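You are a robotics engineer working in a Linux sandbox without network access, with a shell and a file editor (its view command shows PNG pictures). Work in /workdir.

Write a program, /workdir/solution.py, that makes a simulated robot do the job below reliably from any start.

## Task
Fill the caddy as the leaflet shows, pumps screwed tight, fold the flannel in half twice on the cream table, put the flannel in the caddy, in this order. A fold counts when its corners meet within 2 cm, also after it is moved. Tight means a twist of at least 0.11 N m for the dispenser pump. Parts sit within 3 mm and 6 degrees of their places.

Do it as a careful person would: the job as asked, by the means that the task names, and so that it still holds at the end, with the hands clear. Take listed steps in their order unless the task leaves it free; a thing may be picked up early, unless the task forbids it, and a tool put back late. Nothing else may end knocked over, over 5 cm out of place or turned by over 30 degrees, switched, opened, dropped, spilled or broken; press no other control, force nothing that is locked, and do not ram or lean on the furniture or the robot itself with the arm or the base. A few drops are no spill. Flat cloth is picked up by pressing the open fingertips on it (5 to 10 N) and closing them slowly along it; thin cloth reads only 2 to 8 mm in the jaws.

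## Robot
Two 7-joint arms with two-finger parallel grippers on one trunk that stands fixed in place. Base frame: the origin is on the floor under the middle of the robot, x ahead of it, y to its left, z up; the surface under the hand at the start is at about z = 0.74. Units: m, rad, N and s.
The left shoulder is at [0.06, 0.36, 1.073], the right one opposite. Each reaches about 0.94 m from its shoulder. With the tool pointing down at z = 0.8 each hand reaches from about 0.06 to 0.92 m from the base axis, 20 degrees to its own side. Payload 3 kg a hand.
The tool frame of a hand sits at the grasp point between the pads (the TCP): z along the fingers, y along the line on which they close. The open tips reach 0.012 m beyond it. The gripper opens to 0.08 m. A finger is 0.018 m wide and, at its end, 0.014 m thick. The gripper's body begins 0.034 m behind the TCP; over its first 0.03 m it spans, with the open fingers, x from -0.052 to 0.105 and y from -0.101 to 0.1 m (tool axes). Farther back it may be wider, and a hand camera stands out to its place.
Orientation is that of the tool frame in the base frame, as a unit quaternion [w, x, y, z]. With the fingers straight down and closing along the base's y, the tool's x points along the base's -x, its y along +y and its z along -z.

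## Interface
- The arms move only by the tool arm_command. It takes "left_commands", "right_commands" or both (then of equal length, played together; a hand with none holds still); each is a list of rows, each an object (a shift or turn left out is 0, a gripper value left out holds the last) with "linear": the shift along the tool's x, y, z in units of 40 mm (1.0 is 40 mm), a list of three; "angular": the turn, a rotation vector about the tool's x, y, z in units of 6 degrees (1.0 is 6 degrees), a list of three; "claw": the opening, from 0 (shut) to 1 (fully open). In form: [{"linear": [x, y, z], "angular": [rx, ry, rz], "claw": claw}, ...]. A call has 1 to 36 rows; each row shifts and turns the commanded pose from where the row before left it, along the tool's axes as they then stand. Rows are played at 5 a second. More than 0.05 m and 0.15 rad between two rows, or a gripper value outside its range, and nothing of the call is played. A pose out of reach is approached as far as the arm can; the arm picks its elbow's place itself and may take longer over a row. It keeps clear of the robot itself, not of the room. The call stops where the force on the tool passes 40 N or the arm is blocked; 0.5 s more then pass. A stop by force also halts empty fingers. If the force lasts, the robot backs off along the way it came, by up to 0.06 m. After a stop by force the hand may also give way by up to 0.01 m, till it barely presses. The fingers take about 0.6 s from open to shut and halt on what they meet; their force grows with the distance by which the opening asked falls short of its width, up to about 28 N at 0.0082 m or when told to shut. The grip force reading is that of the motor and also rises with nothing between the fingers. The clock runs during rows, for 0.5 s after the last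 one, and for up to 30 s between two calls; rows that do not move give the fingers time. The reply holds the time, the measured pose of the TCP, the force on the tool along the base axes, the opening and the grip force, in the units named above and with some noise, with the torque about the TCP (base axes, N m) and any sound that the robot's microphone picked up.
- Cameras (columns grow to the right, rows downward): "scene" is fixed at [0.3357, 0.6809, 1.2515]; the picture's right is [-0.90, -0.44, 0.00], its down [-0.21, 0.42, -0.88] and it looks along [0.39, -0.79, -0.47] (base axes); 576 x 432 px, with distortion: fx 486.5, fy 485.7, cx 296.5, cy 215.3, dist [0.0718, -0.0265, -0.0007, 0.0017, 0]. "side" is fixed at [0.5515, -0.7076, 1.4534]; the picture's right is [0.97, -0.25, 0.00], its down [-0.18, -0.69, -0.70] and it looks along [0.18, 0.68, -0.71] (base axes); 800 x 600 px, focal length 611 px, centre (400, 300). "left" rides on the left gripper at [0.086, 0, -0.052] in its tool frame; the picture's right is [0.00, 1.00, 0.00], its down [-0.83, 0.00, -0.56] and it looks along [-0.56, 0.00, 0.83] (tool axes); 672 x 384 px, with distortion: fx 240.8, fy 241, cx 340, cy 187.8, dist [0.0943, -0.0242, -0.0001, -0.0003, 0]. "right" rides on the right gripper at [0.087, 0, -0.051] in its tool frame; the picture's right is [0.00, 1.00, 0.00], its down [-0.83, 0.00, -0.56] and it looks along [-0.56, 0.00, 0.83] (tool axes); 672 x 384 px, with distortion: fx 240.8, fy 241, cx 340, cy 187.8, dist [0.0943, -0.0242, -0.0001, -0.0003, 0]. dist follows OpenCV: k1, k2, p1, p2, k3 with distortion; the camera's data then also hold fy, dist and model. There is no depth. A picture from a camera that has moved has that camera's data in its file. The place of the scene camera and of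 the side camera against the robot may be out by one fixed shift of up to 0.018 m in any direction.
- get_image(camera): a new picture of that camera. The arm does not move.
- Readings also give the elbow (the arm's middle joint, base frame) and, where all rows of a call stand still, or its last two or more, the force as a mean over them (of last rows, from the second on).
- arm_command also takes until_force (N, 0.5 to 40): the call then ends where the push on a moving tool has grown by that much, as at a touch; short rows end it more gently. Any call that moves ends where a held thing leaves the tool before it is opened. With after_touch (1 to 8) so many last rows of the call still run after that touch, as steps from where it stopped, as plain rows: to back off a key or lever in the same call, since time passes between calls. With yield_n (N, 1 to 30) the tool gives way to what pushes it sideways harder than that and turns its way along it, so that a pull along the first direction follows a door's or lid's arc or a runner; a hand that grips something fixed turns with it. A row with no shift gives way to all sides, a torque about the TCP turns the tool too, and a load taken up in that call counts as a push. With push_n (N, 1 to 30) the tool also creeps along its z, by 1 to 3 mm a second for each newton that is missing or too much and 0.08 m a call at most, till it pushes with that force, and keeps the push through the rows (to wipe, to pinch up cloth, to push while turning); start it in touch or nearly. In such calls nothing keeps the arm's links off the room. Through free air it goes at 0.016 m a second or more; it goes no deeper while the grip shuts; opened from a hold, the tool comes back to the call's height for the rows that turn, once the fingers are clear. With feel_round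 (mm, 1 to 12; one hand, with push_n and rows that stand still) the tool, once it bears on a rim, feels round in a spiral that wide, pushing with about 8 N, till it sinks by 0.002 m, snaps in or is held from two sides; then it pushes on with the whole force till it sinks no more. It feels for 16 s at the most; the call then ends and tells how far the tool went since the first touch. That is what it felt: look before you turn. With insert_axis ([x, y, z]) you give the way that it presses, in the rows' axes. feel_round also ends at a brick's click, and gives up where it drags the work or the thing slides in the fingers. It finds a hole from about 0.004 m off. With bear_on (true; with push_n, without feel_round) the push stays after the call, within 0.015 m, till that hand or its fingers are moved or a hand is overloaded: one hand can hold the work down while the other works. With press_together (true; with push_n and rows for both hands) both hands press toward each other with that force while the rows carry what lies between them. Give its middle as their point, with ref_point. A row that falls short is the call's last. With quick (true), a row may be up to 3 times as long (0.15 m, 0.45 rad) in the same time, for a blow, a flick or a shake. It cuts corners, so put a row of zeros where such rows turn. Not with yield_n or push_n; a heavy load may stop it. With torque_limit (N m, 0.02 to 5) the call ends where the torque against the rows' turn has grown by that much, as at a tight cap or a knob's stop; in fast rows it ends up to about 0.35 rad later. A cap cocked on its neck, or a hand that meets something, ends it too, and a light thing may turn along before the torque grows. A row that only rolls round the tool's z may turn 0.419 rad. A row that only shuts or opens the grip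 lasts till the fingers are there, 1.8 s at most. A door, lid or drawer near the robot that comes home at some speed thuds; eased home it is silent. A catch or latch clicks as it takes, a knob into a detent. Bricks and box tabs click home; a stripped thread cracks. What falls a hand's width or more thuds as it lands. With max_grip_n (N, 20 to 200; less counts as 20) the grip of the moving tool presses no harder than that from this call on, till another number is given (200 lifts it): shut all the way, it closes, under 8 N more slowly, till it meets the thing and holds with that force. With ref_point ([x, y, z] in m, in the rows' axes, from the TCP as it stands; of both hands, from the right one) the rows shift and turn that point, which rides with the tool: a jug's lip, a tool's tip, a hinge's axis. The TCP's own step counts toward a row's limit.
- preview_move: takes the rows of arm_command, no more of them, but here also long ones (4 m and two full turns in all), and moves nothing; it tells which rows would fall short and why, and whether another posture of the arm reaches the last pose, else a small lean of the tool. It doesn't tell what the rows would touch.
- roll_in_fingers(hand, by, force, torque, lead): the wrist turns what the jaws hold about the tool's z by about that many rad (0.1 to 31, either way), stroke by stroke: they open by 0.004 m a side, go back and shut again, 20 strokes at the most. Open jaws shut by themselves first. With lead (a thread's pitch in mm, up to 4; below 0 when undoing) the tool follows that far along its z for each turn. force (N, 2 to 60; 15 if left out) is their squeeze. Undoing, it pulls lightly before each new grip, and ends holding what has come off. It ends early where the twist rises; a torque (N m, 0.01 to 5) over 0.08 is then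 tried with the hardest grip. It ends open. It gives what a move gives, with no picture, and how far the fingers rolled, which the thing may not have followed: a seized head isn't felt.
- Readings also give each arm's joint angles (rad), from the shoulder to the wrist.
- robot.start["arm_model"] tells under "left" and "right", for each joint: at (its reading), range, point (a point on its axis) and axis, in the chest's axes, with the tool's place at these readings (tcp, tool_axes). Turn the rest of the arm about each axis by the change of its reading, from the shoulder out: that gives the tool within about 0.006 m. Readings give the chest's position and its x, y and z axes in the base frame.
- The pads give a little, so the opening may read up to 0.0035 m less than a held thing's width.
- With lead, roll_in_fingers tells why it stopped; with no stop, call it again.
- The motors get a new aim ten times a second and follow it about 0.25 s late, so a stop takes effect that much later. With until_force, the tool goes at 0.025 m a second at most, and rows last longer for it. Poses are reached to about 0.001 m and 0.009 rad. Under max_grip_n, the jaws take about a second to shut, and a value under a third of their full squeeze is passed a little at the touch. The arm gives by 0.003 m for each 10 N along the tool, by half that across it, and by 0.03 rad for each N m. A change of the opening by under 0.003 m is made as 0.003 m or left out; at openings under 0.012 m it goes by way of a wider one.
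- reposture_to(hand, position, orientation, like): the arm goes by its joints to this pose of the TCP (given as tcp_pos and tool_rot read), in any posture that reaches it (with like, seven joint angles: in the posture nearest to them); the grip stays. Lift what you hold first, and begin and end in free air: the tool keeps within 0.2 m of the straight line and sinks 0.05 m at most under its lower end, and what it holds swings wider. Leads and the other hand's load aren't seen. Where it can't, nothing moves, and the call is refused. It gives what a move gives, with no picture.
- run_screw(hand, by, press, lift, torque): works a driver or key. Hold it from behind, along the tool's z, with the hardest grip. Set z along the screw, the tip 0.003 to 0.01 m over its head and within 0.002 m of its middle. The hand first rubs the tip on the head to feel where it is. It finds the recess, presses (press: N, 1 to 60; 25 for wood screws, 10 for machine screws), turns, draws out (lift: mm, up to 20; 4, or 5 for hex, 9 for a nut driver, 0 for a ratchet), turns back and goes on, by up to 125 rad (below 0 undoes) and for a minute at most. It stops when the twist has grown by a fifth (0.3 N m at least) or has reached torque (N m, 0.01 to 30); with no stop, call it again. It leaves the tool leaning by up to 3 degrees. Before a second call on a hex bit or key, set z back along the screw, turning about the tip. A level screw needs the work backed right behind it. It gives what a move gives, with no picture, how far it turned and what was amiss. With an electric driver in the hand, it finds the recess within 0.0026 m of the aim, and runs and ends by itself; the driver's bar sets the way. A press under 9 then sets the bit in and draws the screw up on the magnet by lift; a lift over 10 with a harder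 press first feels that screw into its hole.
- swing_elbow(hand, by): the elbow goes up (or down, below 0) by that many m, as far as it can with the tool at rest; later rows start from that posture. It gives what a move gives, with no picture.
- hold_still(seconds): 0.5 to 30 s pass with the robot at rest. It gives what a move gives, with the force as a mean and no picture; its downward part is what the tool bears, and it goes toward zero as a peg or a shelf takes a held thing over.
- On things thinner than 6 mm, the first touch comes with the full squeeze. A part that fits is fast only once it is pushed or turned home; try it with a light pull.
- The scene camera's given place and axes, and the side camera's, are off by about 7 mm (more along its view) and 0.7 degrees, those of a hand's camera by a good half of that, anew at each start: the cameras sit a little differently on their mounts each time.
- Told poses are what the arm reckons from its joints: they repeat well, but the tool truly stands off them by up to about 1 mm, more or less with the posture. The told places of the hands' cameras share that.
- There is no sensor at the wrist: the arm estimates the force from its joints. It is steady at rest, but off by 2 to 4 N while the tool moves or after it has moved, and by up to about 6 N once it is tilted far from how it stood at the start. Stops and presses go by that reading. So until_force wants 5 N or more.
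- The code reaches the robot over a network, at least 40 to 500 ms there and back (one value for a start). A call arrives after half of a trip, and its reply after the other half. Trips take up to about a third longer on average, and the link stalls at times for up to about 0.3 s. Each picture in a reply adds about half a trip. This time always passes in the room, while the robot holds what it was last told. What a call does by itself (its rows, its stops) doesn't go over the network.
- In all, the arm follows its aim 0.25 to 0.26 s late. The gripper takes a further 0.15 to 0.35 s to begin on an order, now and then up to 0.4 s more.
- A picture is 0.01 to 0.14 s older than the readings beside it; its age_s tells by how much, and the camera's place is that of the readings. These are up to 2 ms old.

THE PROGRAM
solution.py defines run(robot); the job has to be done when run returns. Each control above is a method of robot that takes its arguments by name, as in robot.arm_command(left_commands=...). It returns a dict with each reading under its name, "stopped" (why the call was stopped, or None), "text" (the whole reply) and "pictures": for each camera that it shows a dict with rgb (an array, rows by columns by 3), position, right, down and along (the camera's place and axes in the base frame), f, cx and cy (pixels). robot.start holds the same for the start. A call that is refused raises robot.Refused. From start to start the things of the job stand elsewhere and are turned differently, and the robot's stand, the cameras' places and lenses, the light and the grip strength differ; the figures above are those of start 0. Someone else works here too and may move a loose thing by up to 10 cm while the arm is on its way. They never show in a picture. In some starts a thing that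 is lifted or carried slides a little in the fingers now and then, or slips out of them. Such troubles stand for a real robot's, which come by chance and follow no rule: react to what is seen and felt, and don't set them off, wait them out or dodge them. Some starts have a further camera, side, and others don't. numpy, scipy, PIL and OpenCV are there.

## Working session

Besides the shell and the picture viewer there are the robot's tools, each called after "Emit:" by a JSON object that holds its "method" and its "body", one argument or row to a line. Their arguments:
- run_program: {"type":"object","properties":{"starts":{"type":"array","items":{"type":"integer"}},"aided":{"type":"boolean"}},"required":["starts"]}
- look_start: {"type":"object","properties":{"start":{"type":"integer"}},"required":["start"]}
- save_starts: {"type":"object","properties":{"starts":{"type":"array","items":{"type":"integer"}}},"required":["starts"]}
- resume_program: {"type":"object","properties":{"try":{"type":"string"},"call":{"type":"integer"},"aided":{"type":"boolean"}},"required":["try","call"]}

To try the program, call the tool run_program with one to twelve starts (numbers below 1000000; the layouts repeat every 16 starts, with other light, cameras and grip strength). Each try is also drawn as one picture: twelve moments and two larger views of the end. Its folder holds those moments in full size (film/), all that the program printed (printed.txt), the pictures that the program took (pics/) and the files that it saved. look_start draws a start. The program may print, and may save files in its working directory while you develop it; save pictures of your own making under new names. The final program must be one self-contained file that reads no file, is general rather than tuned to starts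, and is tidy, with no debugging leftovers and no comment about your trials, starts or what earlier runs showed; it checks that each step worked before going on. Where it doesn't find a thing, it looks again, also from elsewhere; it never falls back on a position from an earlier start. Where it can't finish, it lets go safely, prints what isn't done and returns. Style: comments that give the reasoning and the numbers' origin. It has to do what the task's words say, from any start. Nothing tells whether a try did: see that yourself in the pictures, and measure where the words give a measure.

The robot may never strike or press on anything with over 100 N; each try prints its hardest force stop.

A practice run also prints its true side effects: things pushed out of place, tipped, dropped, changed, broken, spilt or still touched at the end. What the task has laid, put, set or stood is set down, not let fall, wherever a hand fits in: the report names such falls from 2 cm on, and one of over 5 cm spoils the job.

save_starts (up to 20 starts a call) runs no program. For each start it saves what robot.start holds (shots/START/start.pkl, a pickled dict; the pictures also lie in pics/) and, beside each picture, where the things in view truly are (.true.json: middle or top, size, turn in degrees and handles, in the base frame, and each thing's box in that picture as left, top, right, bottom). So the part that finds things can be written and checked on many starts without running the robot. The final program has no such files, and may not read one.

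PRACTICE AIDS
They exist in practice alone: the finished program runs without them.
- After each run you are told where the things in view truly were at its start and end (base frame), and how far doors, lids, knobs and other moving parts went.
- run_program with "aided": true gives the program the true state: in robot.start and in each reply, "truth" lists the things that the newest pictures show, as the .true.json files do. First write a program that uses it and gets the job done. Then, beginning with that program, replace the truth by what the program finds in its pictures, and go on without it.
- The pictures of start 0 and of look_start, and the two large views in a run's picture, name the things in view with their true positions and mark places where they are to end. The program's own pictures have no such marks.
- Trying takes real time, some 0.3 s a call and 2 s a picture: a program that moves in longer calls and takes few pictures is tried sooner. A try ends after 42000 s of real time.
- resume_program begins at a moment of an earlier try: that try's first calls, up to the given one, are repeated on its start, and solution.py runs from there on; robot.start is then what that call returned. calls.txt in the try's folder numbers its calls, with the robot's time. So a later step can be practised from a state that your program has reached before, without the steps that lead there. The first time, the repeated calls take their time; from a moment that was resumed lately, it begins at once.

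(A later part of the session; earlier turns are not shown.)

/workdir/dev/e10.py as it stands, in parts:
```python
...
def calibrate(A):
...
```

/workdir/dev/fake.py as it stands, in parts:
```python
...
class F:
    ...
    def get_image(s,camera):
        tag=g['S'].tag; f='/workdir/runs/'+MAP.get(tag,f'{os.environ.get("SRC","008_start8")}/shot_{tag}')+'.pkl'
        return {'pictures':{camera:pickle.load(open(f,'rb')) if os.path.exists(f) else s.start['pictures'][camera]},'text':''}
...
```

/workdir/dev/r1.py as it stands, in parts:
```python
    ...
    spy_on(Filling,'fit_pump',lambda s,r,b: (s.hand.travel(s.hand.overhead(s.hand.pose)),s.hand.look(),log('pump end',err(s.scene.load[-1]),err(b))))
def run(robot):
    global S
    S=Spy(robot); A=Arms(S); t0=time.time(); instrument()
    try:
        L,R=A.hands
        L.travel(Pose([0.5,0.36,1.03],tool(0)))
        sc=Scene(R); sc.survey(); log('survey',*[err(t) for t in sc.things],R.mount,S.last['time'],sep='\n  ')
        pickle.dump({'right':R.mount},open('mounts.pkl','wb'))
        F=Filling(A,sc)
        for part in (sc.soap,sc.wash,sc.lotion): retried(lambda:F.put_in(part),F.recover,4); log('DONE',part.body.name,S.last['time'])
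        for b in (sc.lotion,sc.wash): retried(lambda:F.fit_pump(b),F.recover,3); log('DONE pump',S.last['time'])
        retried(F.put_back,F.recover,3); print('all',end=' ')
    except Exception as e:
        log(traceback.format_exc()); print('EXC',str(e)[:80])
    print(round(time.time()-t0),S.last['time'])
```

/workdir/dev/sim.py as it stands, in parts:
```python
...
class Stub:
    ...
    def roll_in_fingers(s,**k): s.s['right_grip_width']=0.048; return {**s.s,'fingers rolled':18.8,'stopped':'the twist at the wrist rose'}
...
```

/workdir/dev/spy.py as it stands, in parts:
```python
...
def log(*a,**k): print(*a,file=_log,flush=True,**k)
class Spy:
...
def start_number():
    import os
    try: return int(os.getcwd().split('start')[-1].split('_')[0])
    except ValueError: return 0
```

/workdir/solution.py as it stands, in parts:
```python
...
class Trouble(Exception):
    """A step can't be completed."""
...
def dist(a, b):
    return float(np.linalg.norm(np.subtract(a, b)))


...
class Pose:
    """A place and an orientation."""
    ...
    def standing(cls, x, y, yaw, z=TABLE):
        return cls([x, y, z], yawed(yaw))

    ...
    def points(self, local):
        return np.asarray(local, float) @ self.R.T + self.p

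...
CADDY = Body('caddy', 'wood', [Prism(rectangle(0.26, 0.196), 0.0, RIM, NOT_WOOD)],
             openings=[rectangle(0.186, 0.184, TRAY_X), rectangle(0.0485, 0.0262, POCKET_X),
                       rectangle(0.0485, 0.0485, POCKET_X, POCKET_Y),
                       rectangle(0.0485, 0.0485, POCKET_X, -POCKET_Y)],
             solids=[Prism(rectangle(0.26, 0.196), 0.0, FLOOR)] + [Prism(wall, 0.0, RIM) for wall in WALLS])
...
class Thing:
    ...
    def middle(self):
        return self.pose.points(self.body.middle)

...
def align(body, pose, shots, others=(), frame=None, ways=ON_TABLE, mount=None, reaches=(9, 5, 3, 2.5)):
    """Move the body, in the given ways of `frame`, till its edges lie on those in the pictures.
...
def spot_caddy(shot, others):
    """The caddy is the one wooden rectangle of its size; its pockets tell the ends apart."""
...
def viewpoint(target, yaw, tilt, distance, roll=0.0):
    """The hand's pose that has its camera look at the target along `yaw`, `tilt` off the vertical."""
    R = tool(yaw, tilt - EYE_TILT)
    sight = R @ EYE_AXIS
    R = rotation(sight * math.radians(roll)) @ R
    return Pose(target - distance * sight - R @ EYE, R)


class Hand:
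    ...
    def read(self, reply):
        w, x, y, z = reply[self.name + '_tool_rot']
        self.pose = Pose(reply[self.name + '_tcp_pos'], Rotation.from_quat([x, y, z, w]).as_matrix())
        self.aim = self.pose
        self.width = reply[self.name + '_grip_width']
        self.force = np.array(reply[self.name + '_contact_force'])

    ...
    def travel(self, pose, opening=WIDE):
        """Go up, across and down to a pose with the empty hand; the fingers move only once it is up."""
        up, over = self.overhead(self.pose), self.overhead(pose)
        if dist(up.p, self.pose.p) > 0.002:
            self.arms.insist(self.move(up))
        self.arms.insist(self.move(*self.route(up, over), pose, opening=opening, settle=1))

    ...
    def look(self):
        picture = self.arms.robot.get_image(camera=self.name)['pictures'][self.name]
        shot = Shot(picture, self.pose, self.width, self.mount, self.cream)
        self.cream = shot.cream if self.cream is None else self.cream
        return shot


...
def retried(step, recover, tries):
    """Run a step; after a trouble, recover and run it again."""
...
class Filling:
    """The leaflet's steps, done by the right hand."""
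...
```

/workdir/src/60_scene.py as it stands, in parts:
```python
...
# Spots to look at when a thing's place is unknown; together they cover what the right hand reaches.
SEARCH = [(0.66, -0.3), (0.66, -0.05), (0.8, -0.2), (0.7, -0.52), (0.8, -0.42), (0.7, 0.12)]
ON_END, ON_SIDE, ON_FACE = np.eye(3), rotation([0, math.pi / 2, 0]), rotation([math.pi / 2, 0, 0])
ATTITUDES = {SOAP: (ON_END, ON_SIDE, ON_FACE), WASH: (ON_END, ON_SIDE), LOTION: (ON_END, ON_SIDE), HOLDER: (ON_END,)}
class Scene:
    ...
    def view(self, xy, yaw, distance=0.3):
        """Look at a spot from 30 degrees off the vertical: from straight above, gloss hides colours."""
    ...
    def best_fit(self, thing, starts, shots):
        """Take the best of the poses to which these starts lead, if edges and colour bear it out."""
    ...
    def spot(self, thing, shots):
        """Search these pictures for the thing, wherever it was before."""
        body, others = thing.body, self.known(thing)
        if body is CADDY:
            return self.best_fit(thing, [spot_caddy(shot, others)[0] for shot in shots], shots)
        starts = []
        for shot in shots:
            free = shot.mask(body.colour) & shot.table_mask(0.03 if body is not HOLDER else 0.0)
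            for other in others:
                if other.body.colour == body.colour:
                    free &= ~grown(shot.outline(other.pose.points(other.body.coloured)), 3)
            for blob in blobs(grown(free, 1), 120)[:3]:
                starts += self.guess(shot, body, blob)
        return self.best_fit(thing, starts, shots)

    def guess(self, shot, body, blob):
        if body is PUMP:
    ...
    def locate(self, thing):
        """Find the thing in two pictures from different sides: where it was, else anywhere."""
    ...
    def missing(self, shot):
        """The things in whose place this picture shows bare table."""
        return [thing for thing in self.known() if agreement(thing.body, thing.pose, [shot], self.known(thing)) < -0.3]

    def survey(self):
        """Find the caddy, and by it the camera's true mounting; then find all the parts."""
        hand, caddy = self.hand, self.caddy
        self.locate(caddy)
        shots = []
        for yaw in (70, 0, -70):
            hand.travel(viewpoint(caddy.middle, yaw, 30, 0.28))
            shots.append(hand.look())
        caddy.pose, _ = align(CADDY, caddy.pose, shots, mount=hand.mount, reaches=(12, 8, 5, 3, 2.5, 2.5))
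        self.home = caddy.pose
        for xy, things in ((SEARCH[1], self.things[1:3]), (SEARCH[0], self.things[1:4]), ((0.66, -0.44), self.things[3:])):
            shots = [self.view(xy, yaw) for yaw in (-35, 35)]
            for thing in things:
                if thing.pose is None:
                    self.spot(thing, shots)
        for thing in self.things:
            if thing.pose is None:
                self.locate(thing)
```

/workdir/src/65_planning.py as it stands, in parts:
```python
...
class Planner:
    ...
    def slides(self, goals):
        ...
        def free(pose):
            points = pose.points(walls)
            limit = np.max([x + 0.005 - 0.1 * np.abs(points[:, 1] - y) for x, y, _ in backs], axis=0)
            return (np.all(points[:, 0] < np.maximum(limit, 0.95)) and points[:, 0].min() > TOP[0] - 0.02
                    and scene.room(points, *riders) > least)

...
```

```bash
cd /workdir && python3 - <<'E'
def sub(f,a,b):
    s=open(f).read(); assert a in s,(f,a); open(f,'w').write(s.replace(a,b))
f='src/60_scene.py'
s=open(f).read(); i=s.index("    def survey(self):")
s=s[:i]+'''    def calibrate(self):
        """Find the caddy and, from three sides of it, how the hand's camera truly sits on its mount."""
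        hand, caddy = self.hand, self.caddy
        for xy in sorted(SEARCH, reverse=True):
            start, share = spot_caddy(self.view(xy, 0), [])
            if share > 0.3:
                shots = []
                for yaw in (70, 0, -70):
                    hand.travel(viewpoint(start.points(CADDY.middle), yaw, 30, 0.28))
                    shots.append(hand.look())
                for pose in (start, start @ Pose.standing(0, 0, 180, 0)):
                    caddy.pose, share = align(CADDY, pose, shots, mount=hand.mount, reaches=(12, 8, 5, 3, 2.5, 2.5))
                    if share > 0.75:
                        self.home = caddy.pose
                        return
        raise Trouble('the caddy was not found')

    def survey(self):
        """Find all the parts: first along the table's near edge, then each one that is missing."""
        for xy in SEARCH[:3]:
            shots = [self.view(xy, yaw) for yaw in (-35, 35)]
            for thing in self.things:
                if thing.pose is None and self.spot(thing, shots) and dist(thing.middle[:2], xy) > 0.14:
                    thing.pose = None
        for thing in self.things:
            if thing.pose is None:
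                self.locate(thing)


'''
open(f,'w').write(s)
sub(f,"SEARCH = [(0.66, -0.3), (0.66, -0.05), (0.8, -0.2), (0.7, -0.52), (0.8, -0.42), (0.7, 0.12)]","SEARCH = [(0.66, -0.08), (0.66, -0.27), (0.66, -0.46), (0.82, -0.25), (0.8, -0.48), (0.78, 0.05)]")
sub(f,"return self.best_fit(thing, starts, shots)\n\n    def guess","return self.best_fit(thing, [pose for pose in starts if pose.p[0] < LEAFLET_X], shots)\n\n    def guess")
sub(f,"ON_END, ON_SIDE, ON_FACE =","LEAFLET_X = 0.95      # the leaflet, printed in the parts' colours, stands farther off than this\nON_END, ON_SIDE, ON_FACE =")
sub('src/65_planning.py',"np.maximum(limit, 0.95)","np.maximum(limit, LEAFLET_X)")
f='dev/r1.py'
sub(f,"sc.survey(); log","sc.calibrate(); sc.survey(); log")
sub(f,"for b in (sc.lotion,sc.wash): retried(","for b in (sc.lotion,sc.wash): globals()['ROLL']=3.0 if b is sc.lotion else 24.0; retried(")
sub(f,"def run(robot):","""_neck=Filling.neck
Filling.neck=lambda s,b,h:_neck(s,b,h)@Pose.standing(0,0,40*(b is s.scene.wash and start_number()%2),0)
def run(robot):""")
E
cat src/[0-9]*.py dev/spy.py dev/r1.py > solution.py && python3 -m py_compile solution.py
```

```text
(no output)
```

Emit:
{"method": "run_program", "body": {
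  "starts": [3,12],
  "aided": true
}}

```text
start 3: the program ran to its end; ended at 334 s after 134 calls; force stops 0; side effects: none; picture: runs/013_start3/film.png
truly, at the start (base frame, m): caddy middle [0.831, -0.213, 0.755], turned -93.0 degrees; hand wash bottle middle [0.656, -0.208, 0.789], turned -117.0 degrees; hand lotion bottle middle [0.664, -0.309, 0.789], turned -105.0 degrees; soap bar middle [0.654, -0.003, 0.771], turned 16.0 degrees; dispenser pump middle [0.674, -0.45, 0.805], turned -122.0 degrees; dispenser pump middle [0.642, -0.501, 0.805], turned -122.0 degrees; flannel middle [0.765, 0.273, 0.761], its own corners [[0.864, 0.296, 0.744], [0.808, 0.173, 0.743], [0.818, 0.22, 0.769], [0.692, 0.39, 0.743]], 31% lying open; cream table top [0.915, -0.02, 0.74], turned -90.0 degrees; caddy top [0.829, -0.244, 0.746], turned -93.0 degrees; pump holder middle [0.664, -0.479, 0.777], turned -122.0 degrees
truly, at the end (base frame, m): caddy middle [0.827, -0.194, 0.755], turned -70.0 degrees; hand wash bottle middle [0.73, -0.126, 0.795], turned -160.0 degrees; hand lotion bottle middle [0.858, -0.08, 0.795], turned -70.0 degrees; soap bar middle [0.795, -0.104, 0.777], turned -69.0 degrees; dispenser pump middle [0.865, -0.078, 0.83], turned 104.0 degrees; dispenser pump middle [0.725, -0.131, 0.822], turned -44.0 degrees; flannel middle [0.765, 0.273, 0.761], its own corners [[0.864, 0.296, 0.744], [0.808, 0.173, 0.743], [0.818, 0.22, 0.769], [0.692, 0.39, 0.743]], 31% lying open; cream table top [0.915, -0.02, 0.74], turned -90.0 degrees; caddy top [0.838, -0.223, 0.746], turned -70.0 degrees; pump holder middle [0.664, -0.479, 0.777], turned -122.0 degrees; leaflet middle [1.096, -0.033, 0.873], turned -90.0 degrees
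Trying again: the caddy is not back in its place
Trying again: the caddy is not back in its place
EXC the caddy is not back in its place
1655 333.4

start 12: the program ran to its end; ended at 309 s after 122 calls; force stops 0; side effects: none; picture: runs/013_start12/film.png
truly, at the start (base frame, m): caddy middle [0.841, -0.214, 0.755], turned -118.0 degrees; hand wash bottle middle [0.636, -0.197, 0.789], turned -74.0 degrees; hand lotion bottle middle [0.634, -0.278, 0.789], turned -70.0 degrees; soap bar middle [0.641, -0.035, 0.771], turned 1.0 degrees; dispenser pump middle [0.688, -0.47, 0.805], turned -65.0 degrees; dispenser pump middle [0.714, -0.524, 0.805], turned -65.0 degrees; flannel middle [0.765, 0.273, 0.761], its own corners [[0.864, 0.296, 0.744], [0.808, 0.173, 0.743], [0.818, 0.22, 0.769], [0.692, 0.39, 0.743]], 31% lying open; cream table top [0.915, -0.02, 0.74], turned -90.0 degrees; caddy top [0.827, -0.242, 0.746], turned -118.0 degrees
truly, at the end (base frame, m): caddy middle [0.842, -0.247, 0.755], turned -117.0 degrees; hand wash bottle middle [0.826, -0.131, 0.795], turned -28.0 degrees; hand lotion bottle middle [0.947, -0.193, 0.795], turned -118.0 degrees; soap bar middle [0.886, -0.162, 0.777], turned -117.0 degrees; dispenser pump middle [0.954, -0.195, 0.83], turned 73.0 degrees; dispenser pump middle [0.821, -0.136, 0.825], turned -44.0 degrees; flannel middle [0.765, 0.273, 0.761], its own corners [[0.864, 0.296, 0.744], [0.808, 0.173, 0.743], [0.818, 0.22, 0.769], [0.692, 0.39, 0.743]], 31% lying open; cream table top [0.915, -0.02, 0.74], turned -90.0 degrees; caddy top [0.828, -0.275, 0.746], turned -117.0 degrees; pump holder middle [0.707, -0.494, 0.777], turned -65.0 degrees; leaflet middle [1.119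, -0.144, 0.873], turned -85.0 degrees
all 1569 309.0
```

```bash
cd /workdir; cut -c1-200 runs/013_start3/log.txt | grep -v " shot "; echo; cut -c1-200 runs/013_start12/log.txt | grep -v " shot " | tail -n +16
```

```text
  fit True [0.31, 0.67, 1.0, 0.4, 0.67, 1.0] a1.00 soap e=-0.5,0.5,-0.0 y0.9 tilt 0/0.0
  fit True [0.26, 0.85, 0.28, 0.85] a0.95 hand wash e=-0.8,-0.0,0.0 y-0.9 tilt 0/0.0
  fit True [0.33, 0.91] a0.94 hand lotion e=-0.4,-1.1,0.0 y1.4 tilt 0/0.0
  fit False [0.4] False
  fit True [0.13, 0.76, 0.11] a0.84 pump e=4.1,1.6,0.5 y-45.9 tilt 0/0.0
  fit True [0.13, 0.76, 0.11] a0.84 pump e=4.1,1.6,0.5 y-45.9 tilt 0/0.0
  fit True [0.39, 0.92, 0.33, 0.92] a0.91 hand lotion e=-0.5,0.1,0.0 y0.1 tilt 0/0.0
  fit True [0.87, 0.87] a0.93 pump holder e=-0.8,0.2,0.5 y0.2 tilt 0/0.0
  fit True [0.31, 0.48, 0.57, 0.32] a0.89 pump e=-0.6,0.1,0.5 y1.6 tilt 0/0.0
  fit True [0.31, 0.48, 0.57, 0.32] a0.89 pump e=-0.6,0.1,0.5 y1.6 tilt 0/0.0
  fit True [0.81, 0.81] a0.91 pump holder e=-1.0,0.3,0.5 y0.0 tilt 0/0.0
  fit True [0.74, 0.29, 0.83, 0.76, 0.83] a0.98 pump e=-0.6,0.5,0.5 y0.1 tilt 0/0.0
  fit True [0.35, 0.74, 0.29, 0.76] a0.90 pump e=-1.0,0.6,0.5 y-0.5 tilt 0/0.0
survey
  caddy e=-0.9,0.6,0.0 y0.0 tilt 0/0.0
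  soap e=-0.5,0.5,-0.0 y0.9 tilt 0/0.0
  hand wash e=-0.8,-0.0,0.0 y-0.9 tilt 0/0.0
  hand lotion e=-0.5,0.1,0.0 y0.1 tilt 0/0.0
  pump holder e=-1.0,0.3,0.5 y0.0 tilt 0/0.0
  pump e=-0.6,0.5,0.5 y0.1 tilt 0/0.0
  pump e=-1.0,0.6,0.5 y-0.5 tilt 0/0.0
  [-0.0022 -0.0019 -0.0056 -0.002  -0.0013  0.0114]
  37.0
plan soap 20 ('cost 82 w 0.046 op 0.070 pick', array([ 0.6535, -0.0025,  0.793 ]), 76, 20, 'put', -20)
  fit True [0.87] a1.00 soap e=-0.1,0.4,-0.0 y-3.2 tilt 0/0.0
descend True dz 0.4 w 0.0701 [-2.3  0.7  2.5] #25 t=46
  fit True [0.91] a0.96 caddy e=-1.6,0.6,0.0 y0.1 tilt 0/0.0
  jaws q0.78 soap e=0.3,0.5,0.1 y-3.6 tilt 0/0.6 | was soap e=-0.7,0.6,-0.2 y-3.6 tilt 0/0.2
  jaws q0.63 soap e=0.7,0.5,-4.6 y-3.6 tilt 0/12.0 | was soap e=-0.7,0.6,-6.2 y-3.6 tilt 0/0.2
#31 t=57.0 stopped in row 5 (right hand): the force on the tool changed by as much as was asked; the commanded pose now lies on the row's line, as far along as the tool got
#32 t=59.0 stopped in row 7 (right hand): the force on the tool changed by as much as was asked; the commanded pose now lies on the row's line, as far along as the tool got
descend False dz 5.0 w 0.0462 [ 0.4 -0.7  1.4] #32 t=59
  fit True [0.98] a1.00 caddy e=-1.1,0.7,-0.0 y-0.4 tilt 0/0.0
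  fit True [1.0] a1.00 soap e=-0.9,0.9,0.0 y-0.4 tilt 0/0.0
DONE soap 62.9
plan hand wash 20 ('cost 37 w 0.046 op 0.070 pick', array([ 0.6552, -0.208 ,  0.812 ]), 48, 0, 'put', -22)
  fit True [0.99] a0.72 hand wash e=-0.2,1.1,-0.0 y-0.3 tilt 0/0.0
descend True dz 0.1 w 0.0701 [-0.6  0.9  1.6] #39 t=70
  fit True [0.86] a1.00 caddy e=-0.6,0.9,-0.0 y-0.5 tilt 0/0.0
  jaws q0.90 hand wash e=0.1,0.8,0.5 y-0.4 tilt 1/0.4 | was hand wash e=0.4,0.6,0.3 y-0.4 tilt 1/0.4
  jaws q0.67 hand wash e=0.4,0.9,-3.5 y-0.4 tilt 1/2.6 | was hand wash e=0.4,0.6,-5.7 y-0.4 tilt 1/0.4
#45 t=80.8 stopped in row 9 (right hand): the force on the tool changed by as much as was asked; the commanded pose now lies on the row's line, as far along as the tool got
descend False dz 5.1 w 0.0461 [ 0.8  0.1 -1.3] #45 t=81
  fit True [0.97] a1.00 caddy e=-0.3,1.2,-0.0 y-0.6 tilt 0/0.0
  fit True [0.93] a0.89 hand wash e=-0.5,0.8,-0.0 y-0.6 tilt 0/0.0
DONE hand wash 84.6
plan hand lotion 20 None
plan hand lotion 20 ('cost 34 w 0.046 op 0.070 pick', array([ 0.6635, -0.3089,  0.812 ]), -20, 0, 'put', 16)
  fit True [0.97] a1.00 caddy e=-0.2,0.0,-0.0 y-0.4 tilt 0/0.0
descend True dz -0.3 w 0.0238 [0.2 1.  1.9] #52 t=95
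  fit True [0.92] a0.96 caddy e=-0.9,0.2,0.0 y-0.1 tilt 0/0.0
slid grip [-0.01  -0.095  0.024] 0 0 now [ 0.7381 -0.1688] -59 route [(array([ 0.8287, -0.1518]), -93), (array([ 0.7287, -0.1518]), -48)]
plan hand lotion 20 ('cost 33 w 0.046 op 0.070 pick', array([ 0.6635, -0.3089,  0.812 ]), -20, 0, 'put', 7)
  fit True [0.91] a0.91 hand lotion e=-0.1,0.4,-0.0 y-0.0 tilt 0/0.0
descend True dz -0.2 w 0.0699 [-1.3  0.1 -0.5] #63 t=120
  fit True [0.92] a1.00 caddy e=-1.5,0.8,0.0 y-0.1 tilt 0/0.0
  jaws q0.90 hand lotion e=0.0,1.0,0.2 y0.1 tilt 0/0.3 | was hand lotion e=-0.5,0.3,0.0 y0.1 tilt 0/0.2
  jaws q0.63 hand lotion e=0.3,1.2,-6.0 y0.1 tilt 0/4.2 | was hand lotion e=-0.5,0.3,-6.0 y0.1 tilt 0/0.2
#69 t=130.8 stopped in row 9 (right hand): the force on the tool changed by as much as was asked; the commanded pose now lies on the row's line, as far along as the tool got
descend False dz 5.1 w 0.0461 [-0.6 -0.5 -1.8] #69 t=131
  fit True [0.95] a1.00 caddy e=-1.6,0.7,0.0 y0.1 tilt 0/0.0
  fit True [0.93] a0.62 hand lotion e=-0.0,0.3,-0.0 y0.0 tilt 0/0.0
DONE hand lotion 134.9
plan pump 0 ('cost 50 w 0.032 op 0.042 pick', array([ 0.6789, -0.4531,  0.8305]), -24, 0, 'put', 7)
  fit True [0.86] a0.71 pump e=-1.8,-1.6,0.5 y22.1 tilt 0/0.0
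descend True dz 1.2 w 0.0419 [-2.   1.1  0.8] #76 t=142
  fit True [0.98] a1.00 caddy e=-1.8,0.7,0.0 y0.1 tilt 0/0.0
  fit True [0.94] a0.69 hand lotion e=-0.4,0.2,-0.0 y0.3 tilt 0/0.0
  jaws q0.71 pump e=-0.6,-3.2,3.2 y22.0 tilt 0/1.3 | was pump e=0.9,-2.8,-0.6 y22.0 tilt 0/0.2
  jaws q0.70 pump e=4.6,-0.4,-3.0 y22.0 tilt 0/0.7 | was pump e=0.9,-2.8,-6.6 y22.0 tilt 0/0.2
#82 t=155.2 stopped in row 17 (right hand): the force on the tool changed by as much as was asked; the commanded pose now lies on the row's line, as far along as the tool got
descend False dz 7.5 w 0.0302 [-0.3  0.8  1. ] #82 t=155
#83 t=171.4 fingers rolled: 3.002 strokes: 3
screw 3.002 None [ 0.7478 -0.0516  0.8559]
pump end pump e=-14.4,-5.4,0.1 y-172.9 tilt 0/0.0 hand lotion e=-1.4,1.2,-0.0 y1.3 tilt 0/0.0
DONE pump 174.9
plan pump 0 ('cost 54 w 0.032 op 0.056 pick', array([ 0.6473, -0.5042,  0.8305]), -18, 0, 'put', 48)
  fit True [0.85] a0.78 pump e=-1.0,-2.3,0.5 y22.8 tilt 0/0.0
descend True dz 0.1 w 0.056 [-0.8  0.6  1.6] #90 t=182
  fit True [0.88] a1.00 caddy e=-1.9,0.5,0.0 y0.1 tilt 0/0.0
  fit True [0.93] a0.77 hand wash e=-0.1,0.6,-0.0 y0.2 tilt 0/0.0
  jaws q0.88 pump e=1.7,-1.4,2.1 y22.4 tilt 0/1.0 | was pump e=2.1,-0.9,0.5 y22.4 tilt 0/0.3
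  jaws q0.73 pump e=3.2,3.4,-3.1 y22.4 tilt 0/0.7 | was pump e=2.1,-0.9,-5.5 y22.4 tilt 0/0.3
#96 t=195.0 stopped in row 17 (right hand): the force on the tool changed by as much as was asked; the commanded pose now lies on the row's line, as far along as the tool got
descend False dz 4.6 w 0.0306 [-0.3  0.6  1.6] #96 t=195
#97 t=258.5 fingers rolled: 18.85 strokes: 7
screw 18.85 None [ 0.6306 -0.1216  0.848 ]
pump end pump e=2.7,-0.0,0.5 y16.1 tilt 0/0.0 hand wash e=0.9,0.6,-0.0 y2.2 tilt 0/0.0
DONE pump 262.3
  fit True [0.93] a1.00 caddy e=-0.2,-1.0,0.0 y0.1 tilt 0/0.0
descend True dz -0.3 w 0.0237 [-1.7  1.1  2.1] #104 t=274
  fit False [0.14] a0.89 caddy e=4.6,-45.7,0.0 y-26.3 tilt 0/0.0
  fit True [0.55, 0.83] a0.94 caddy e=-0.3,-0.2,-0.0 y-0.2 tilt 0/0.0
slid grip [-0.01  -0.095  0.024] 0 0 now [ 0.8247 -0.1862] -66 route [(array([ 0.8301, -0.2334]), -93)]
  fit True [0.85] a1.00 caddy e=0.3,-1.0,-0.0 y-0.3 tilt 0/0.0
descend True dz -0.7 w 0.0242 [-0.2  0.6  1.2] #115 t=298
  fit False [0.19] a0.96 caddy e=2.8,-40.9,0.0 y-23.3 tilt 0/0.0
  fit True [0.54, 0.82] a0.99 caddy e=-1.0,0.4,0.0 y0.1 tilt 0/0.0
slid grip [-0.01  -0.095  0.024] 0 0 now [ 0.826  -0.1906] -69 route [(array([ 0.8301, -0.2334]), -93)]
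  fit True [0.85] a1.00 caddy e=-0.3,-0.7,0.0 y0.0 tilt 0/0.0
descend True dz 0.2 w 0.0242 [-1.2  1.3  0.3] #126 t=320
  fit False [0.2] a1.00 caddy e=2.8,-38.0,0.0 y-22.1 tilt 0/0.0
  fit True [0.53, 0.82] a1.00 caddy e=-0.2,0.2,0.0 y-0.5 tilt 0/0.0
slid grip [-0.01  -0.095  0.024] 0 0 now [ 0.8268 -0.1938] -70 route [(array([ 0.8301, -0.2334]), -93)]
Traceback (most recent call last):
  File "solution.py", line 1470, in run
    retried(F.put_back,F.recover,3); print('all',end=' ')
    ~~~~~~~^^^^^^^^^^^^^^^^^^^^^^^^
  File "solution.py", line 1132, in retried
    return step()
  File "solution.py", line 1380, in put_back
    raise Trouble('the caddy is not back in its place')
<run_path>.Trouble: the caddy is not back in its place


  soap e=0.5,-0.4,-0.0 y2.1 tilt 0/0.0
  hand wash e=0.2,-0.7,0.0 y0.4 tilt 0/0.0
  hand lotion e=0.6,-0.6,0.0 y-0.1 tilt 0/0.0
  pump holder e=0.8,-1.0,0.5 y0.2 tilt 0/0.0
  pump e=0.5,-0.9,0.5 y3.0 tilt 0/0.0
  pump e=0.2,-1.5,0.5 y5.6 tilt 0/0.0
  [ 0.0046 -0.0037  0.0002 -0.0052 -0.001   0.0021]
  38.7
plan soap 20 None
plan soap 20 ('cost 29 w 0.046 op 0.070 pick', array([ 0.6415, -0.0354,  0.786 ]), 64, 0, 'put', -14)
  fit True [0.77] a1.00 caddy e=0.4,-0.7,-0.0 y0.4 tilt 0/0.0
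descend True dz 0.1 w 0.0237 [-1.4 -0.3  0.9] #25 t=48
  fit True [0.98] a1.00 caddy e=-0.1,-0.4,0.0 y0.0 tilt 0/0.0
slid grip [0.127 0.02  0.024] -90 0 now [ 0.7829 -0.2464] -88 route [(array([ 0.7816, -0.2449]), -88)]
plan soap 20 ('cost 29 w 0.046 op 0.070 pick', array([ 0.6415, -0.0354,  0.786 ]), 64, 0, 'put', -14)
  fit True [0.85] a1.00 soap e=0.3,-0.2,-0.0 y1.8 tilt 0/0.0
descend True dz -0.4 w 0.0698 [-0.8 -0.4  0.4] #36 t=67
  fit True [0.84] a1.00 caddy e=-1.1,-0.5,-0.0 y-0.0 tilt 0/0.0
  jaws q0.91 soap e=1.2,-0.5,-1.1 y0.5 tilt 0/2.4 | was soap e=0.1,0.1,-0.3 y0.5 tilt 0/0.5
  jaws q0.74 soap e=1.0,-0.7,-7.9 y0.5 tilt 0/16.6 | was soap e=0.1,0.1,-6.3 y0.5 tilt 0/0.5
#42 t=78.9 stopped in row 9 (right hand): the force on the tool changed by as much as was asked; the commanded pose now lies on the row's line, as far along as the tool got
descend False dz 5.2 w 0.0461 [-0.7  0.2  1. ] #42 t=79
  fit True [0.94] a1.00 caddy e=-0.4,-0.4,-0.0 y0.1 tilt 0/0.0
  fit True [1.0] a1.00 soap e=-0.0,-0.9,-0.0 y-0.4 tilt 0/0.0
DONE soap 82.7
plan hand wash 20 ('cost 40 w 0.046 op 0.070 pick', array([ 0.6362, -0.1977,  0.812 ]), -89, 0, 'put', -16)
  fit True [0.89] a0.72 hand wash e=-0.1,-1.1,0.0 y0.2 tilt 0/0.0
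descend True dz 0.0 w 0.0701 [-0.7  0.4  0.9] #49 t=91
  fit True [0.76] a1.00 caddy e=-0.9,0.1,-0.0 y0.0 tilt 0/0.0
  jaws q0.95 hand wash e=0.5,-0.8,0.9 y0.4 tilt 0/1.5 | was hand wash e=0.8,0.1,-0.2 y0.4 tilt 0/0.4
  jaws q0.82 hand wash e=0.7,-0.7,-4.3 y0.4 tilt 0/2.2 | was hand wash e=0.8,0.1,-6.2 y0.4 tilt 0/0.4
#55 t=102.0 stopped in row 9 (right hand): the force on the tool changed by as much as was asked; the commanded pose now lies on the row's line, as far along as the tool got
descend False dz 5.1 w 0.0461 [-1.  -0.5 -1.5] #55 t=102
  fit True [0.95] a1.00 caddy e=-0.4,0.2,-0.0 y-0.1 tilt 0/0.0
  fit True [0.93] a0.97 hand wash e=0.1,-0.1,-0.0 y-0.3 tilt 0/0.0
DONE hand wash 105.6
plan hand lotion 20 ('cost 72 w 0.046 op 0.070 pick', array([ 0.6346, -0.2786,  0.818 ]), 12, 10, 'put', -13)
  fit True [0.94] a0.94 hand lotion e=0.7,-0.1,-0.0 y0.1 tilt 0/0.0
descend True dz 0.7 w 0.0701 [-0.7 -0.9  0.8] #62 t=112
  fit True [0.92] a0.66 caddy e=-1.0,-0.5,-0.0 y-0.2 tilt 0/0.0
  jaws q0.88 hand lotion e=1.2,-0.7,-0.2 y0.4 tilt 0/0.7 | was hand lotion e=0.2,-0.5,-0.0 y0.4 tilt 0/0.3
  jaws q0.64 hand lotion e=0.4,-0.9,-10.0 y0.4 tilt 0/7.1 | was hand lotion e=0.2,-0.5,-6.0 y0.4 tilt 0/0.3
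#68 t=123.8 stopped in row 9 (right hand): the force on the tool changed by as much as was asked; the commanded pose now lies on the row's line, as far along as the tool got
descend False dz 5.2 w 0.0461 [-1.2 -1.5 -0.7] #68 t=124
  fit True [0.88] a0.75 caddy e=0.3,0.5,-0.0 y0.1 tilt 0/0.0
  fit True [0.82] a0.81 hand lotion e=1.0,-0.1,-0.0 y0.3 tilt 0/0.0
DONE hand lotion 127.4
plan pump 0 None
plan pump 0 ('cost 49 w 0.032 op 0.056 pick', array([ 0.6947, -0.4677,  0.8305]), 8, 0, 'put', -16)
  fit True [0.87] a1.00 caddy e=1.0,-1.0,-0.0 y-0.1 tilt 0/0.0
descend True dz 1.2 w 0.024 [-1.  -0.6  0.4] #75 t=136
  fit True [0.95] a1.00 caddy e=0.1,-0.5,0.0 y0.2 tilt 0/0.0
slid grip [-0.01  -0.095  0.024] 0 0 now [ 0.7821 -0.2465] -59 route [(array([ 0.7823, -0.2455]), -58)]
plan pump 0 ('cost 49 w 0.032 op 0.056 pick', array([ 0.6947, -0.4677,  0.8305]), 8, 0, 'put', -16)
  fit True [0.81] a0.94 pump e=-0.2,-0.1,0.5 y-1.2 tilt 0/0.0
descend True dz 0.0 w 0.0557 [-0.8 -0.4  1.4] #86 t=157
  fit True [0.93] a1.00 caddy e=-0.3,0.2,0.0 y0.2 tilt 0/0.0
  fit True [0.95] a0.72 hand lotion e=0.3,-0.3,0.0 y0.8 tilt 0/0.0
  jaws q0.89 pump e=-1.1,-0.1,1.2 y-1.9 tilt 0/1.3 | was pump e=-0.6,0.7,-0.2 y-1.9 tilt 0/0.5
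  jaws q0.78 pump e=1.9,-0.2,-1.7 y-1.9 tilt 0/0.5 | was pump e=-0.6,0.7,-6.2 y-1.9 tilt 0/0.5
#92 t=170.4 stopped in row 17 (right hand): the force on the tool changed by as much as was asked; the commanded pose now lies on the row's line, as far along as the tool got
descend False dz 4.7 w 0.0304 [-0.7 -2.1  1.2] #92 t=170
#93 t=187.7 fingers rolled: 3.002 strokes: 3
screw 3.002 None [ 0.7909 -0.1293  0.8555]
pump end pump e=-10.7,-9.0,0.1 y170.2 tilt 0/0.0 hand lotion e=0.3,-0.3,0.0 y1.8 tilt 0/0.0
DONE pump 191.1
plan pump 0 ('cost 50 w 0.032 op 0.056 pick', array([ 0.7203, -0.5219,  0.8305]), 14, 0, 'put', -13)
  fit True [0.85] a0.96 pump e=-0.0,-0.5,0.5 y-1.4 tilt 0/0.0
descend True dz 0.7 w 0.056 [-1.2 -0.6  1.1] #100 t=198
  fit True [0.81] a1.00 caddy e=-0.2,-0.8,0.0 y0.3 tilt 0/0.0
  fit True [0.95] a0.86 hand wash e=0.8,-0.4,0.0 y-0.2 tilt 0/0.0
  jaws q0.74 pump e=4.2,-0.6,-3.2 y-2.0 tilt 1/0.2 | was pump e=0.3,0.3,0.1 y-2.0 tilt 1/0.3
  jaws q0.72 pump e=4.2,-0.6,-3.2 y-2.0 tilt 1/0.2 | was pump e=0.3,0.3,-5.9 y-2.0 tilt 1/0.3
#106 t=210.9 stopped in row 17 (right hand): the force on the tool changed by as much as was asked; the commanded pose now lies on the row's line, as far along as the tool got
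descend False dz 4.4 w 0.0304 [-0.8 -0.5 -0.2] #106 t=211
#107 t=278.3 fingers rolled: 17.802 strokes: 7
screw 17.802 None [ 0.6717 -0.1976  0.8574]
pump end pump e=-7.1,-0.0,-2.0 y-71.7 tilt 0/0.0 hand wash e=0.8,-3.4,0.0 y1.8 tilt 0/0.0
DONE pump 281.7
  fit True [0.87] a1.00 caddy e=1.2,-1.4,0.0 y-0.4 tilt 0/0.0
descend True dz 0.4 w 0.024 [-0.5 -0.9  0.5] #114 t=294
  fit True [0.96] a1.00 caddy e=0.4,-0.6,0.0 y-0.2 tilt 0/0.0
slid grip [-0.01  -0.095  0.024] 0 0 now [ 0.8424 -0.2476] -117 route [(array([ 0.8416, -0.2499]), -118)]
```

```bash
cd /workdir && for k in 3 12; do grep -E "roll|w=0.00[0-9]|w=0.01" runs/013_start$k/rows.txt | sed 's/ j=\[[^]]*\]//' | cut -c1-330; echo; done; grep -n -A12 "roll_in" runs/013_start12/calls.txt | head -30; ls runs/013_start12 | grep -v shot
```

```text
#53 t=96.5 arm_ r1 p=[0.7343, -0.1991, 0.7636] F=[0.8, 1.2, 2.2] w=0.0061 g=19.1 
#54 t=101.6 arm_ r22 p=[0.6516, -0.2083, 0.764] F=[0.3, 1.4, 2.3] w=0.0093 g=19.8 
#83 t=171.4 roll r0 p=[0.7478, -0.0516, 0.8559] F=[-1.2, 0.4, 1.0] w=0.0474 g=0.0 fingers rolled: 3.002 strokes: 3
#97 t=258.5 roll r0 p=[0.6306, -0.1216, 0.848] F=[-1.6, 0.6, 0.8] w=0.0474 g=0.1 fingers rolled: 18.85 strokes: 7
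#105 t=275.1 arm_ r1 p=[0.6524, -0.2105, 0.7639] F=[-1.3, 1.6, 2.6] w=0.0061 g=20.4 
#106 t=279.9 arm_ r17 p=[0.7352, -0.218, 0.7629] F=[-4.4, 2.2, 0.3] w=0.0162 g=19.9 
#116 t=299.5 arm_ r1 p=[0.7347, -0.2161, 0.7633] F=[-0.6, 0.5, 1.5] w=0.0061 g=20.0 
#117 t=302.4 arm_ r11 p=[0.7353, -0.2182, 0.7632] F=[-4.1, 2.0, 0.4] w=0.0141 g=19.6 
#127 t=321.1 arm_ r1 p=[0.7342, -0.2164, 0.7642] F=[-0.4, 1.7, 0.4] w=0.0061 g=20.4 
#128 t=324.0 arm_ r11 p=[0.7354, -0.2186, 0.7642] F=[-2.5, 2.5, 0.3] w=0.0134 g=20.0 

#26 t=49.7 arm_ r1 p=[0.8003, -0.3368, 0.7642] F=[-5.6, -1.5, 9.8] w=0.0061 g=42.7 
#27 t=52.6 arm_ r11 p=[0.807, -0.3712, 0.7641] F=[-0.8, 1.1, 1.1] w=0.0061 g=43.2 
#76 t=136.8 arm_ r1 p=[0.6879, -0.24, 0.7652] F=[-1.8, -0.7, 0.2] w=0.0058 g=43.1 
#77 t=140.1 arm_ r13 p=[0.6962, -0.2878, 0.7654] F=[0.3, 1.6, 0.3] w=0.0058 g=42.9 
#93 t=187.7 roll r0 p=[0.7909, -0.1293, 0.8555] F=[-1.6, -0.6, -0.4] w=0.048 g=0.2 fingers rolled: 3.002 strokes: 3
#107 t=278.3 roll r0 p=[0.6717, -0.1976, 0.8574] F=[-1.2, -0.5, 0.2] w=0.0474 g=0.1 fingers rolled: 17.802 strokes: 7
#115 t=295.0 arm_ r1 p=[0.695, -0.2866, 0.7645] F=[-0.6, -0.9, 0.5] w=0.0058 g=43.0 
#116 t=299.9 arm_ r21 p=[0.7612, -0.1966, 0.7645] F=[-3.3, -0.5, -0.9] w=0.0058 g=43.1 

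93:93 187.7 s roll_in_fingers
94-94 188.9 s arm_command
95-95 189.8 s arm_command
96-96 191.1 s arm_command
97-97 191.2 s get_image
98-98 194.2 s arm_command
99-99 194.4 s get_image
100-100 197.7 s arm_command
101-101 199.4 s arm_command
102-102 201.6 s arm_command
103-103 205.2 s arm_command
104-104 205.4 s get_image
105-105 206.8 s arm_command
--
107:107 278.3 s roll_in_fingers
108-108 279.6 s arm_command
109-109 280.4 s arm_command
110-110 281.7 s arm_command
111-111 281.9 s get_image
112-112 290.4 s arm_command
113-113 290.5 s get_image
114-114 293.8 s arm_command
115-115 295.0 s arm_command
116-116 299.9 s arm_command
117-117 301.1 s arm_command
118-118 302.4 s arm_command
119-119 305.9 s arm_command
calls.txt
film
film.png
log.txt
mounts.pkl
pics
printed.txt
rows.txt
solution.py
```

View /workdir/runs/013_start12/film.png

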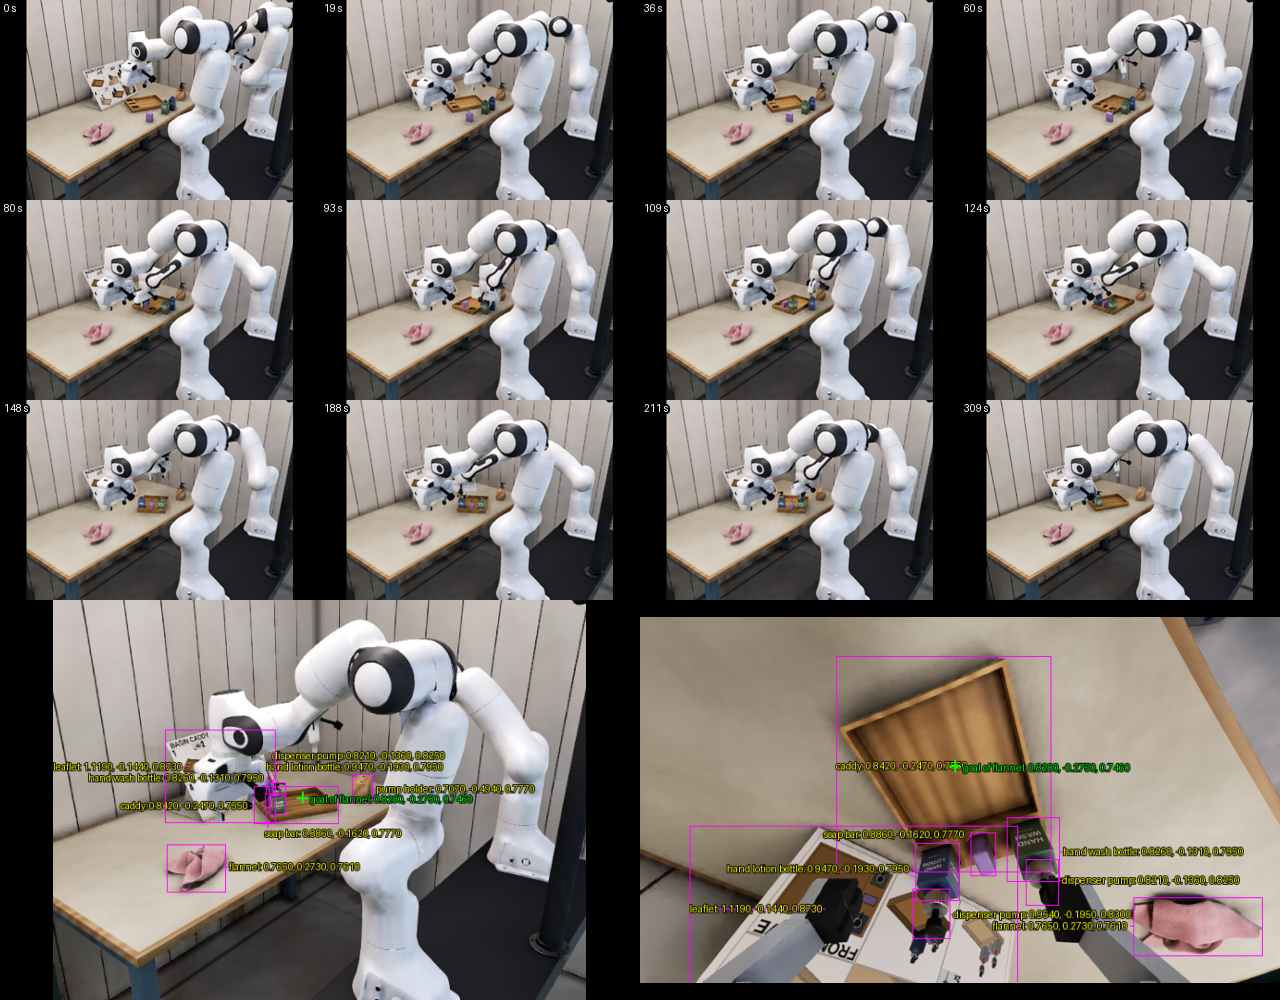

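```bash
cd /workdir && cat > dev/r2.py <<'E'
def show(tag,r):
    S.get_image(camera='right'); p=min(S.thing('dispenser pump'),key=lambda t:dist(t['centre'][:2],r['right_tcp_pos'][:2]))
    log(tag,r['time'],r['right_tcp_pos'],r['right_contact_force'],r['right_moment'],r['right_grip_width'],r['right_joint angles'],p['centre'],p['yaw'],p['tilt'],r.get('fingers rolled'),r.get('strokes'),r.get('stopped'))
def run(robot):
    global S
    S=Spy(robot); show('start',robot.start)
    for k in range(9):
        r=S.roll_in_fingers(hand='right',by=2.6 if k<8 else 12,force=15,torque=0.2,lead=3); show(k,r)
        if r.get('stopped'): log(r['text']); break
E
cat src/[0-9]*.py dev/spy.py dev/r2.py > solution.py; grep -E "^#10[3-8] " runs/013_start12/rows.txt | cut -c1-220; grep -E "^#9[5-8] " runs/013_start3/rows.txt | cut -c1-220; grep -h -i "roll" runs/006_start9/{log,printed}.txt | cut -c1-400 | head
```

```text
#103 t=205.2 arm_ r15 p=[0.6742, -0.2, 0.9329] F=[-0.7, -1.0, 0.1] w=0.0304 g=43.4 j=[0.028, 0.424, 0.248, 1.873, -0.14, 0.859, 0.328] 
#105 t=206.8 arm_ r2 p=[0.6702, -0.2006, 0.9321] F=[-0.3, -0.9, 0.2] w=0.0304 g=42.8 j=[0.026, 0.414, 0.248, 1.892, -0.138, 0.848, 0.328] 
#106 t=210.9 arm_ r17 p=[0.6693, -0.2004, 0.86] F=[-0.8, -0.5, -0.2] w=0.0304 g=43.2 j=[0.045, 0.534, 0.222, 1.915, -0.175, 0.702, 0.344] stopped in row 17 (right hand): the force on the tool changed by as much as was as
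#107 t=278.3 roll r0 p=[0.6717, -0.1976, 0.8574] F=[-1.2, -0.5, 0.2] w=0.0474 g=0.1 j=[0.738, 0.602, -0.508, 1.895, 0.417, 0.735, 2.072] fingers rolled: 17.802 strokes: 7
#108 t=279.6 arm_ r1 p=[0.6716, -0.1977, 0.8573] F=[-1.2, -0.5, 0.2] w=0.08 g=0.1 j=[0.738, 0.602, -0.508, 1.895, 0.417, 0.735, 2.072] 
#95 t=191.0 arm_ r2 p=[0.6317, -0.1213, 0.9277] F=[-1.4, -0.6, 1.8] w=0.0307 g=19.7 j=[0.318, 0.38, 0.082, 1.939, -0.038, 0.82, -0.82] 
#96 t=195.0 arm_ r17 p=[0.6316, -0.1214, 0.8562] F=[-0.3, 0.6, 1.6] w=0.0306 g=20.0 j=[0.319, 0.506, 0.079, 1.957, -0.058, 0.679, -0.808] stopped in row 17 (right hand): the force on the tool changed by as much as was as
#97 t=258.5 roll r0 p=[0.6306, -0.1216, 0.848] F=[-1.6, 0.6, 0.8] w=0.0474 g=0.1 j=[0.81, 0.571, -0.433, 1.944, 0.367, 0.703, 2.07] fingers rolled: 18.85 strokes: 7
#98 t=260.0 arm_ r1 p=[0.6306, -0.1216, 0.848] F=[-1.7, 0.5, 0.8] w=0.08 g=0.0 j=[0.81, 0.571, -0.433, 1.944, 0.367, 0.703, 2.07] 
roll t=61.2 right p=[0.7486, -0.2501, 0.8518] q=[0.002, -0.269, 0.963, 0.0] F=[-0.8, 0.3, 0.8] M=[-0.04, -0.12, -0.02] w=0.0479 g=0.0 j=[0.162, 0.717, -0.005, 1.595, 0.005, 0.827, -0.389] stop=None
['fingers rolled: 6.004', 'strokes: 3']
roll t=90.7 right p=[0.7485, -0.2494, 0.8495] q=[-0.003, -0.4, 0.916, 0.0] F=[-0.3, 0.0, 0.0] M=[-0.05, -0.11, 0.06] w=0.0479 g=0.0 j=[0.073, 0.728, 0.103, 1.585, -0.093, 0.841, -0.611] stop=None
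['fingers rolled: 6.004', 'strokes: 4']
roll t=120.2 right p=[0.7483, -0.2491, 0.847] q=[-0.008, -0.522, 0.853, -0.003] F=[-0.7, 0.8, 0.3] M=[-0.15, -0.13, 0.17] w=0.0479 g=0.1 j=[0.01, 0.742, 0.182, 1.576, -0.175, 0.852, -0.836] stop=None
['fingers rolled: 6.004', 'strokes: 4']
roll t=136.1 right p=[0.7481, -0.2499, 0.8464] q=[-0.006, -0.497, 0.868, -0.002] F=[0.0, -0.7, 0.2] M=[-0.02, 0.01, 0.11] w=0.0482 g=0.0 j=[0.014, 0.74, 0.173, 1.581, -0.168, 0.845, -0.784] stop=the twist at the wrist rose to the torque asked for
['fingers rolled: 0.733', 'strokes: 2', 'stopped: the twist at the wrist rose to the torque asked for']
```

Emit:
{"method": "resume_program", "body": {
  "try": "013_start12",
  "call": 106,
  "aided": true
}}

```text
start 12: the program ran to its end; ended at 394 s after 19 calls; force stops 0; side effects: none; picture: runs/014_start12/film.png
truly, at the start (base frame, m): caddy middle [0.841, -0.214, 0.755], turned -118.0 degrees; hand wash bottle middle [0.636, -0.197, 0.789], turned -74.0 degrees; hand lotion bottle middle [0.634, -0.278, 0.789], turned -70.0 degrees; soap bar middle [0.641, -0.035, 0.771], turned 1.0 degrees; dispenser pump middle [0.688, -0.47, 0.805], turned -65.0 degrees; dispenser pump middle [0.714, -0.524, 0.805], turned -65.0 degrees; flannel middle [0.765, 0.273, 0.761], its own corners [[0.864, 0.296, 0.744], [0.808, 0.173, 0.743], [0.818, 0.22, 0.769], [0.692, 0.39, 0.743]], 31% lying open; cream table top [0.915, -0.02, 0.74], turned -90.0 degrees; caddy top [0.827, -0.242, 0.746], turned -118.0 degrees
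truly, at the end (base frame, m): caddy middle [0.78, -0.247, 0.755], turned -58.0 degrees; hand wash bottle middle [0.672, -0.201, 0.795], turned 32.0 degrees; hand lotion bottle middle [0.789, -0.129, 0.795], turned -59.0 degrees; soap bar middle [0.731, -0.165, 0.777], turned -58.0 degrees; dispenser pump middle [0.794, -0.125, 0.83], turned 131.0 degrees; dispenser pump middle [0.678, -0.205, 0.822], turned 57.0 degrees; flannel middle [0.765, 0.273, 0.761], its own corners [[0.864, 0.296, 0.744], [0.808, 0.173, 0.743], [0.818, 0.22, 0.769], [0.692, 0.39, 0.743]], 31% lying open; cream table top [0.915, -0.02, 0.74], turned -90.0 degrees; caddy top [0.797, -0.273, 0.746], turned -58.0 degrees; pump holder middle [0.707, -0.494, 0.777], turned -65.0 degrees; leaflet middle [1.119, -0.144, 0.873], turned -85.0 degrees
```

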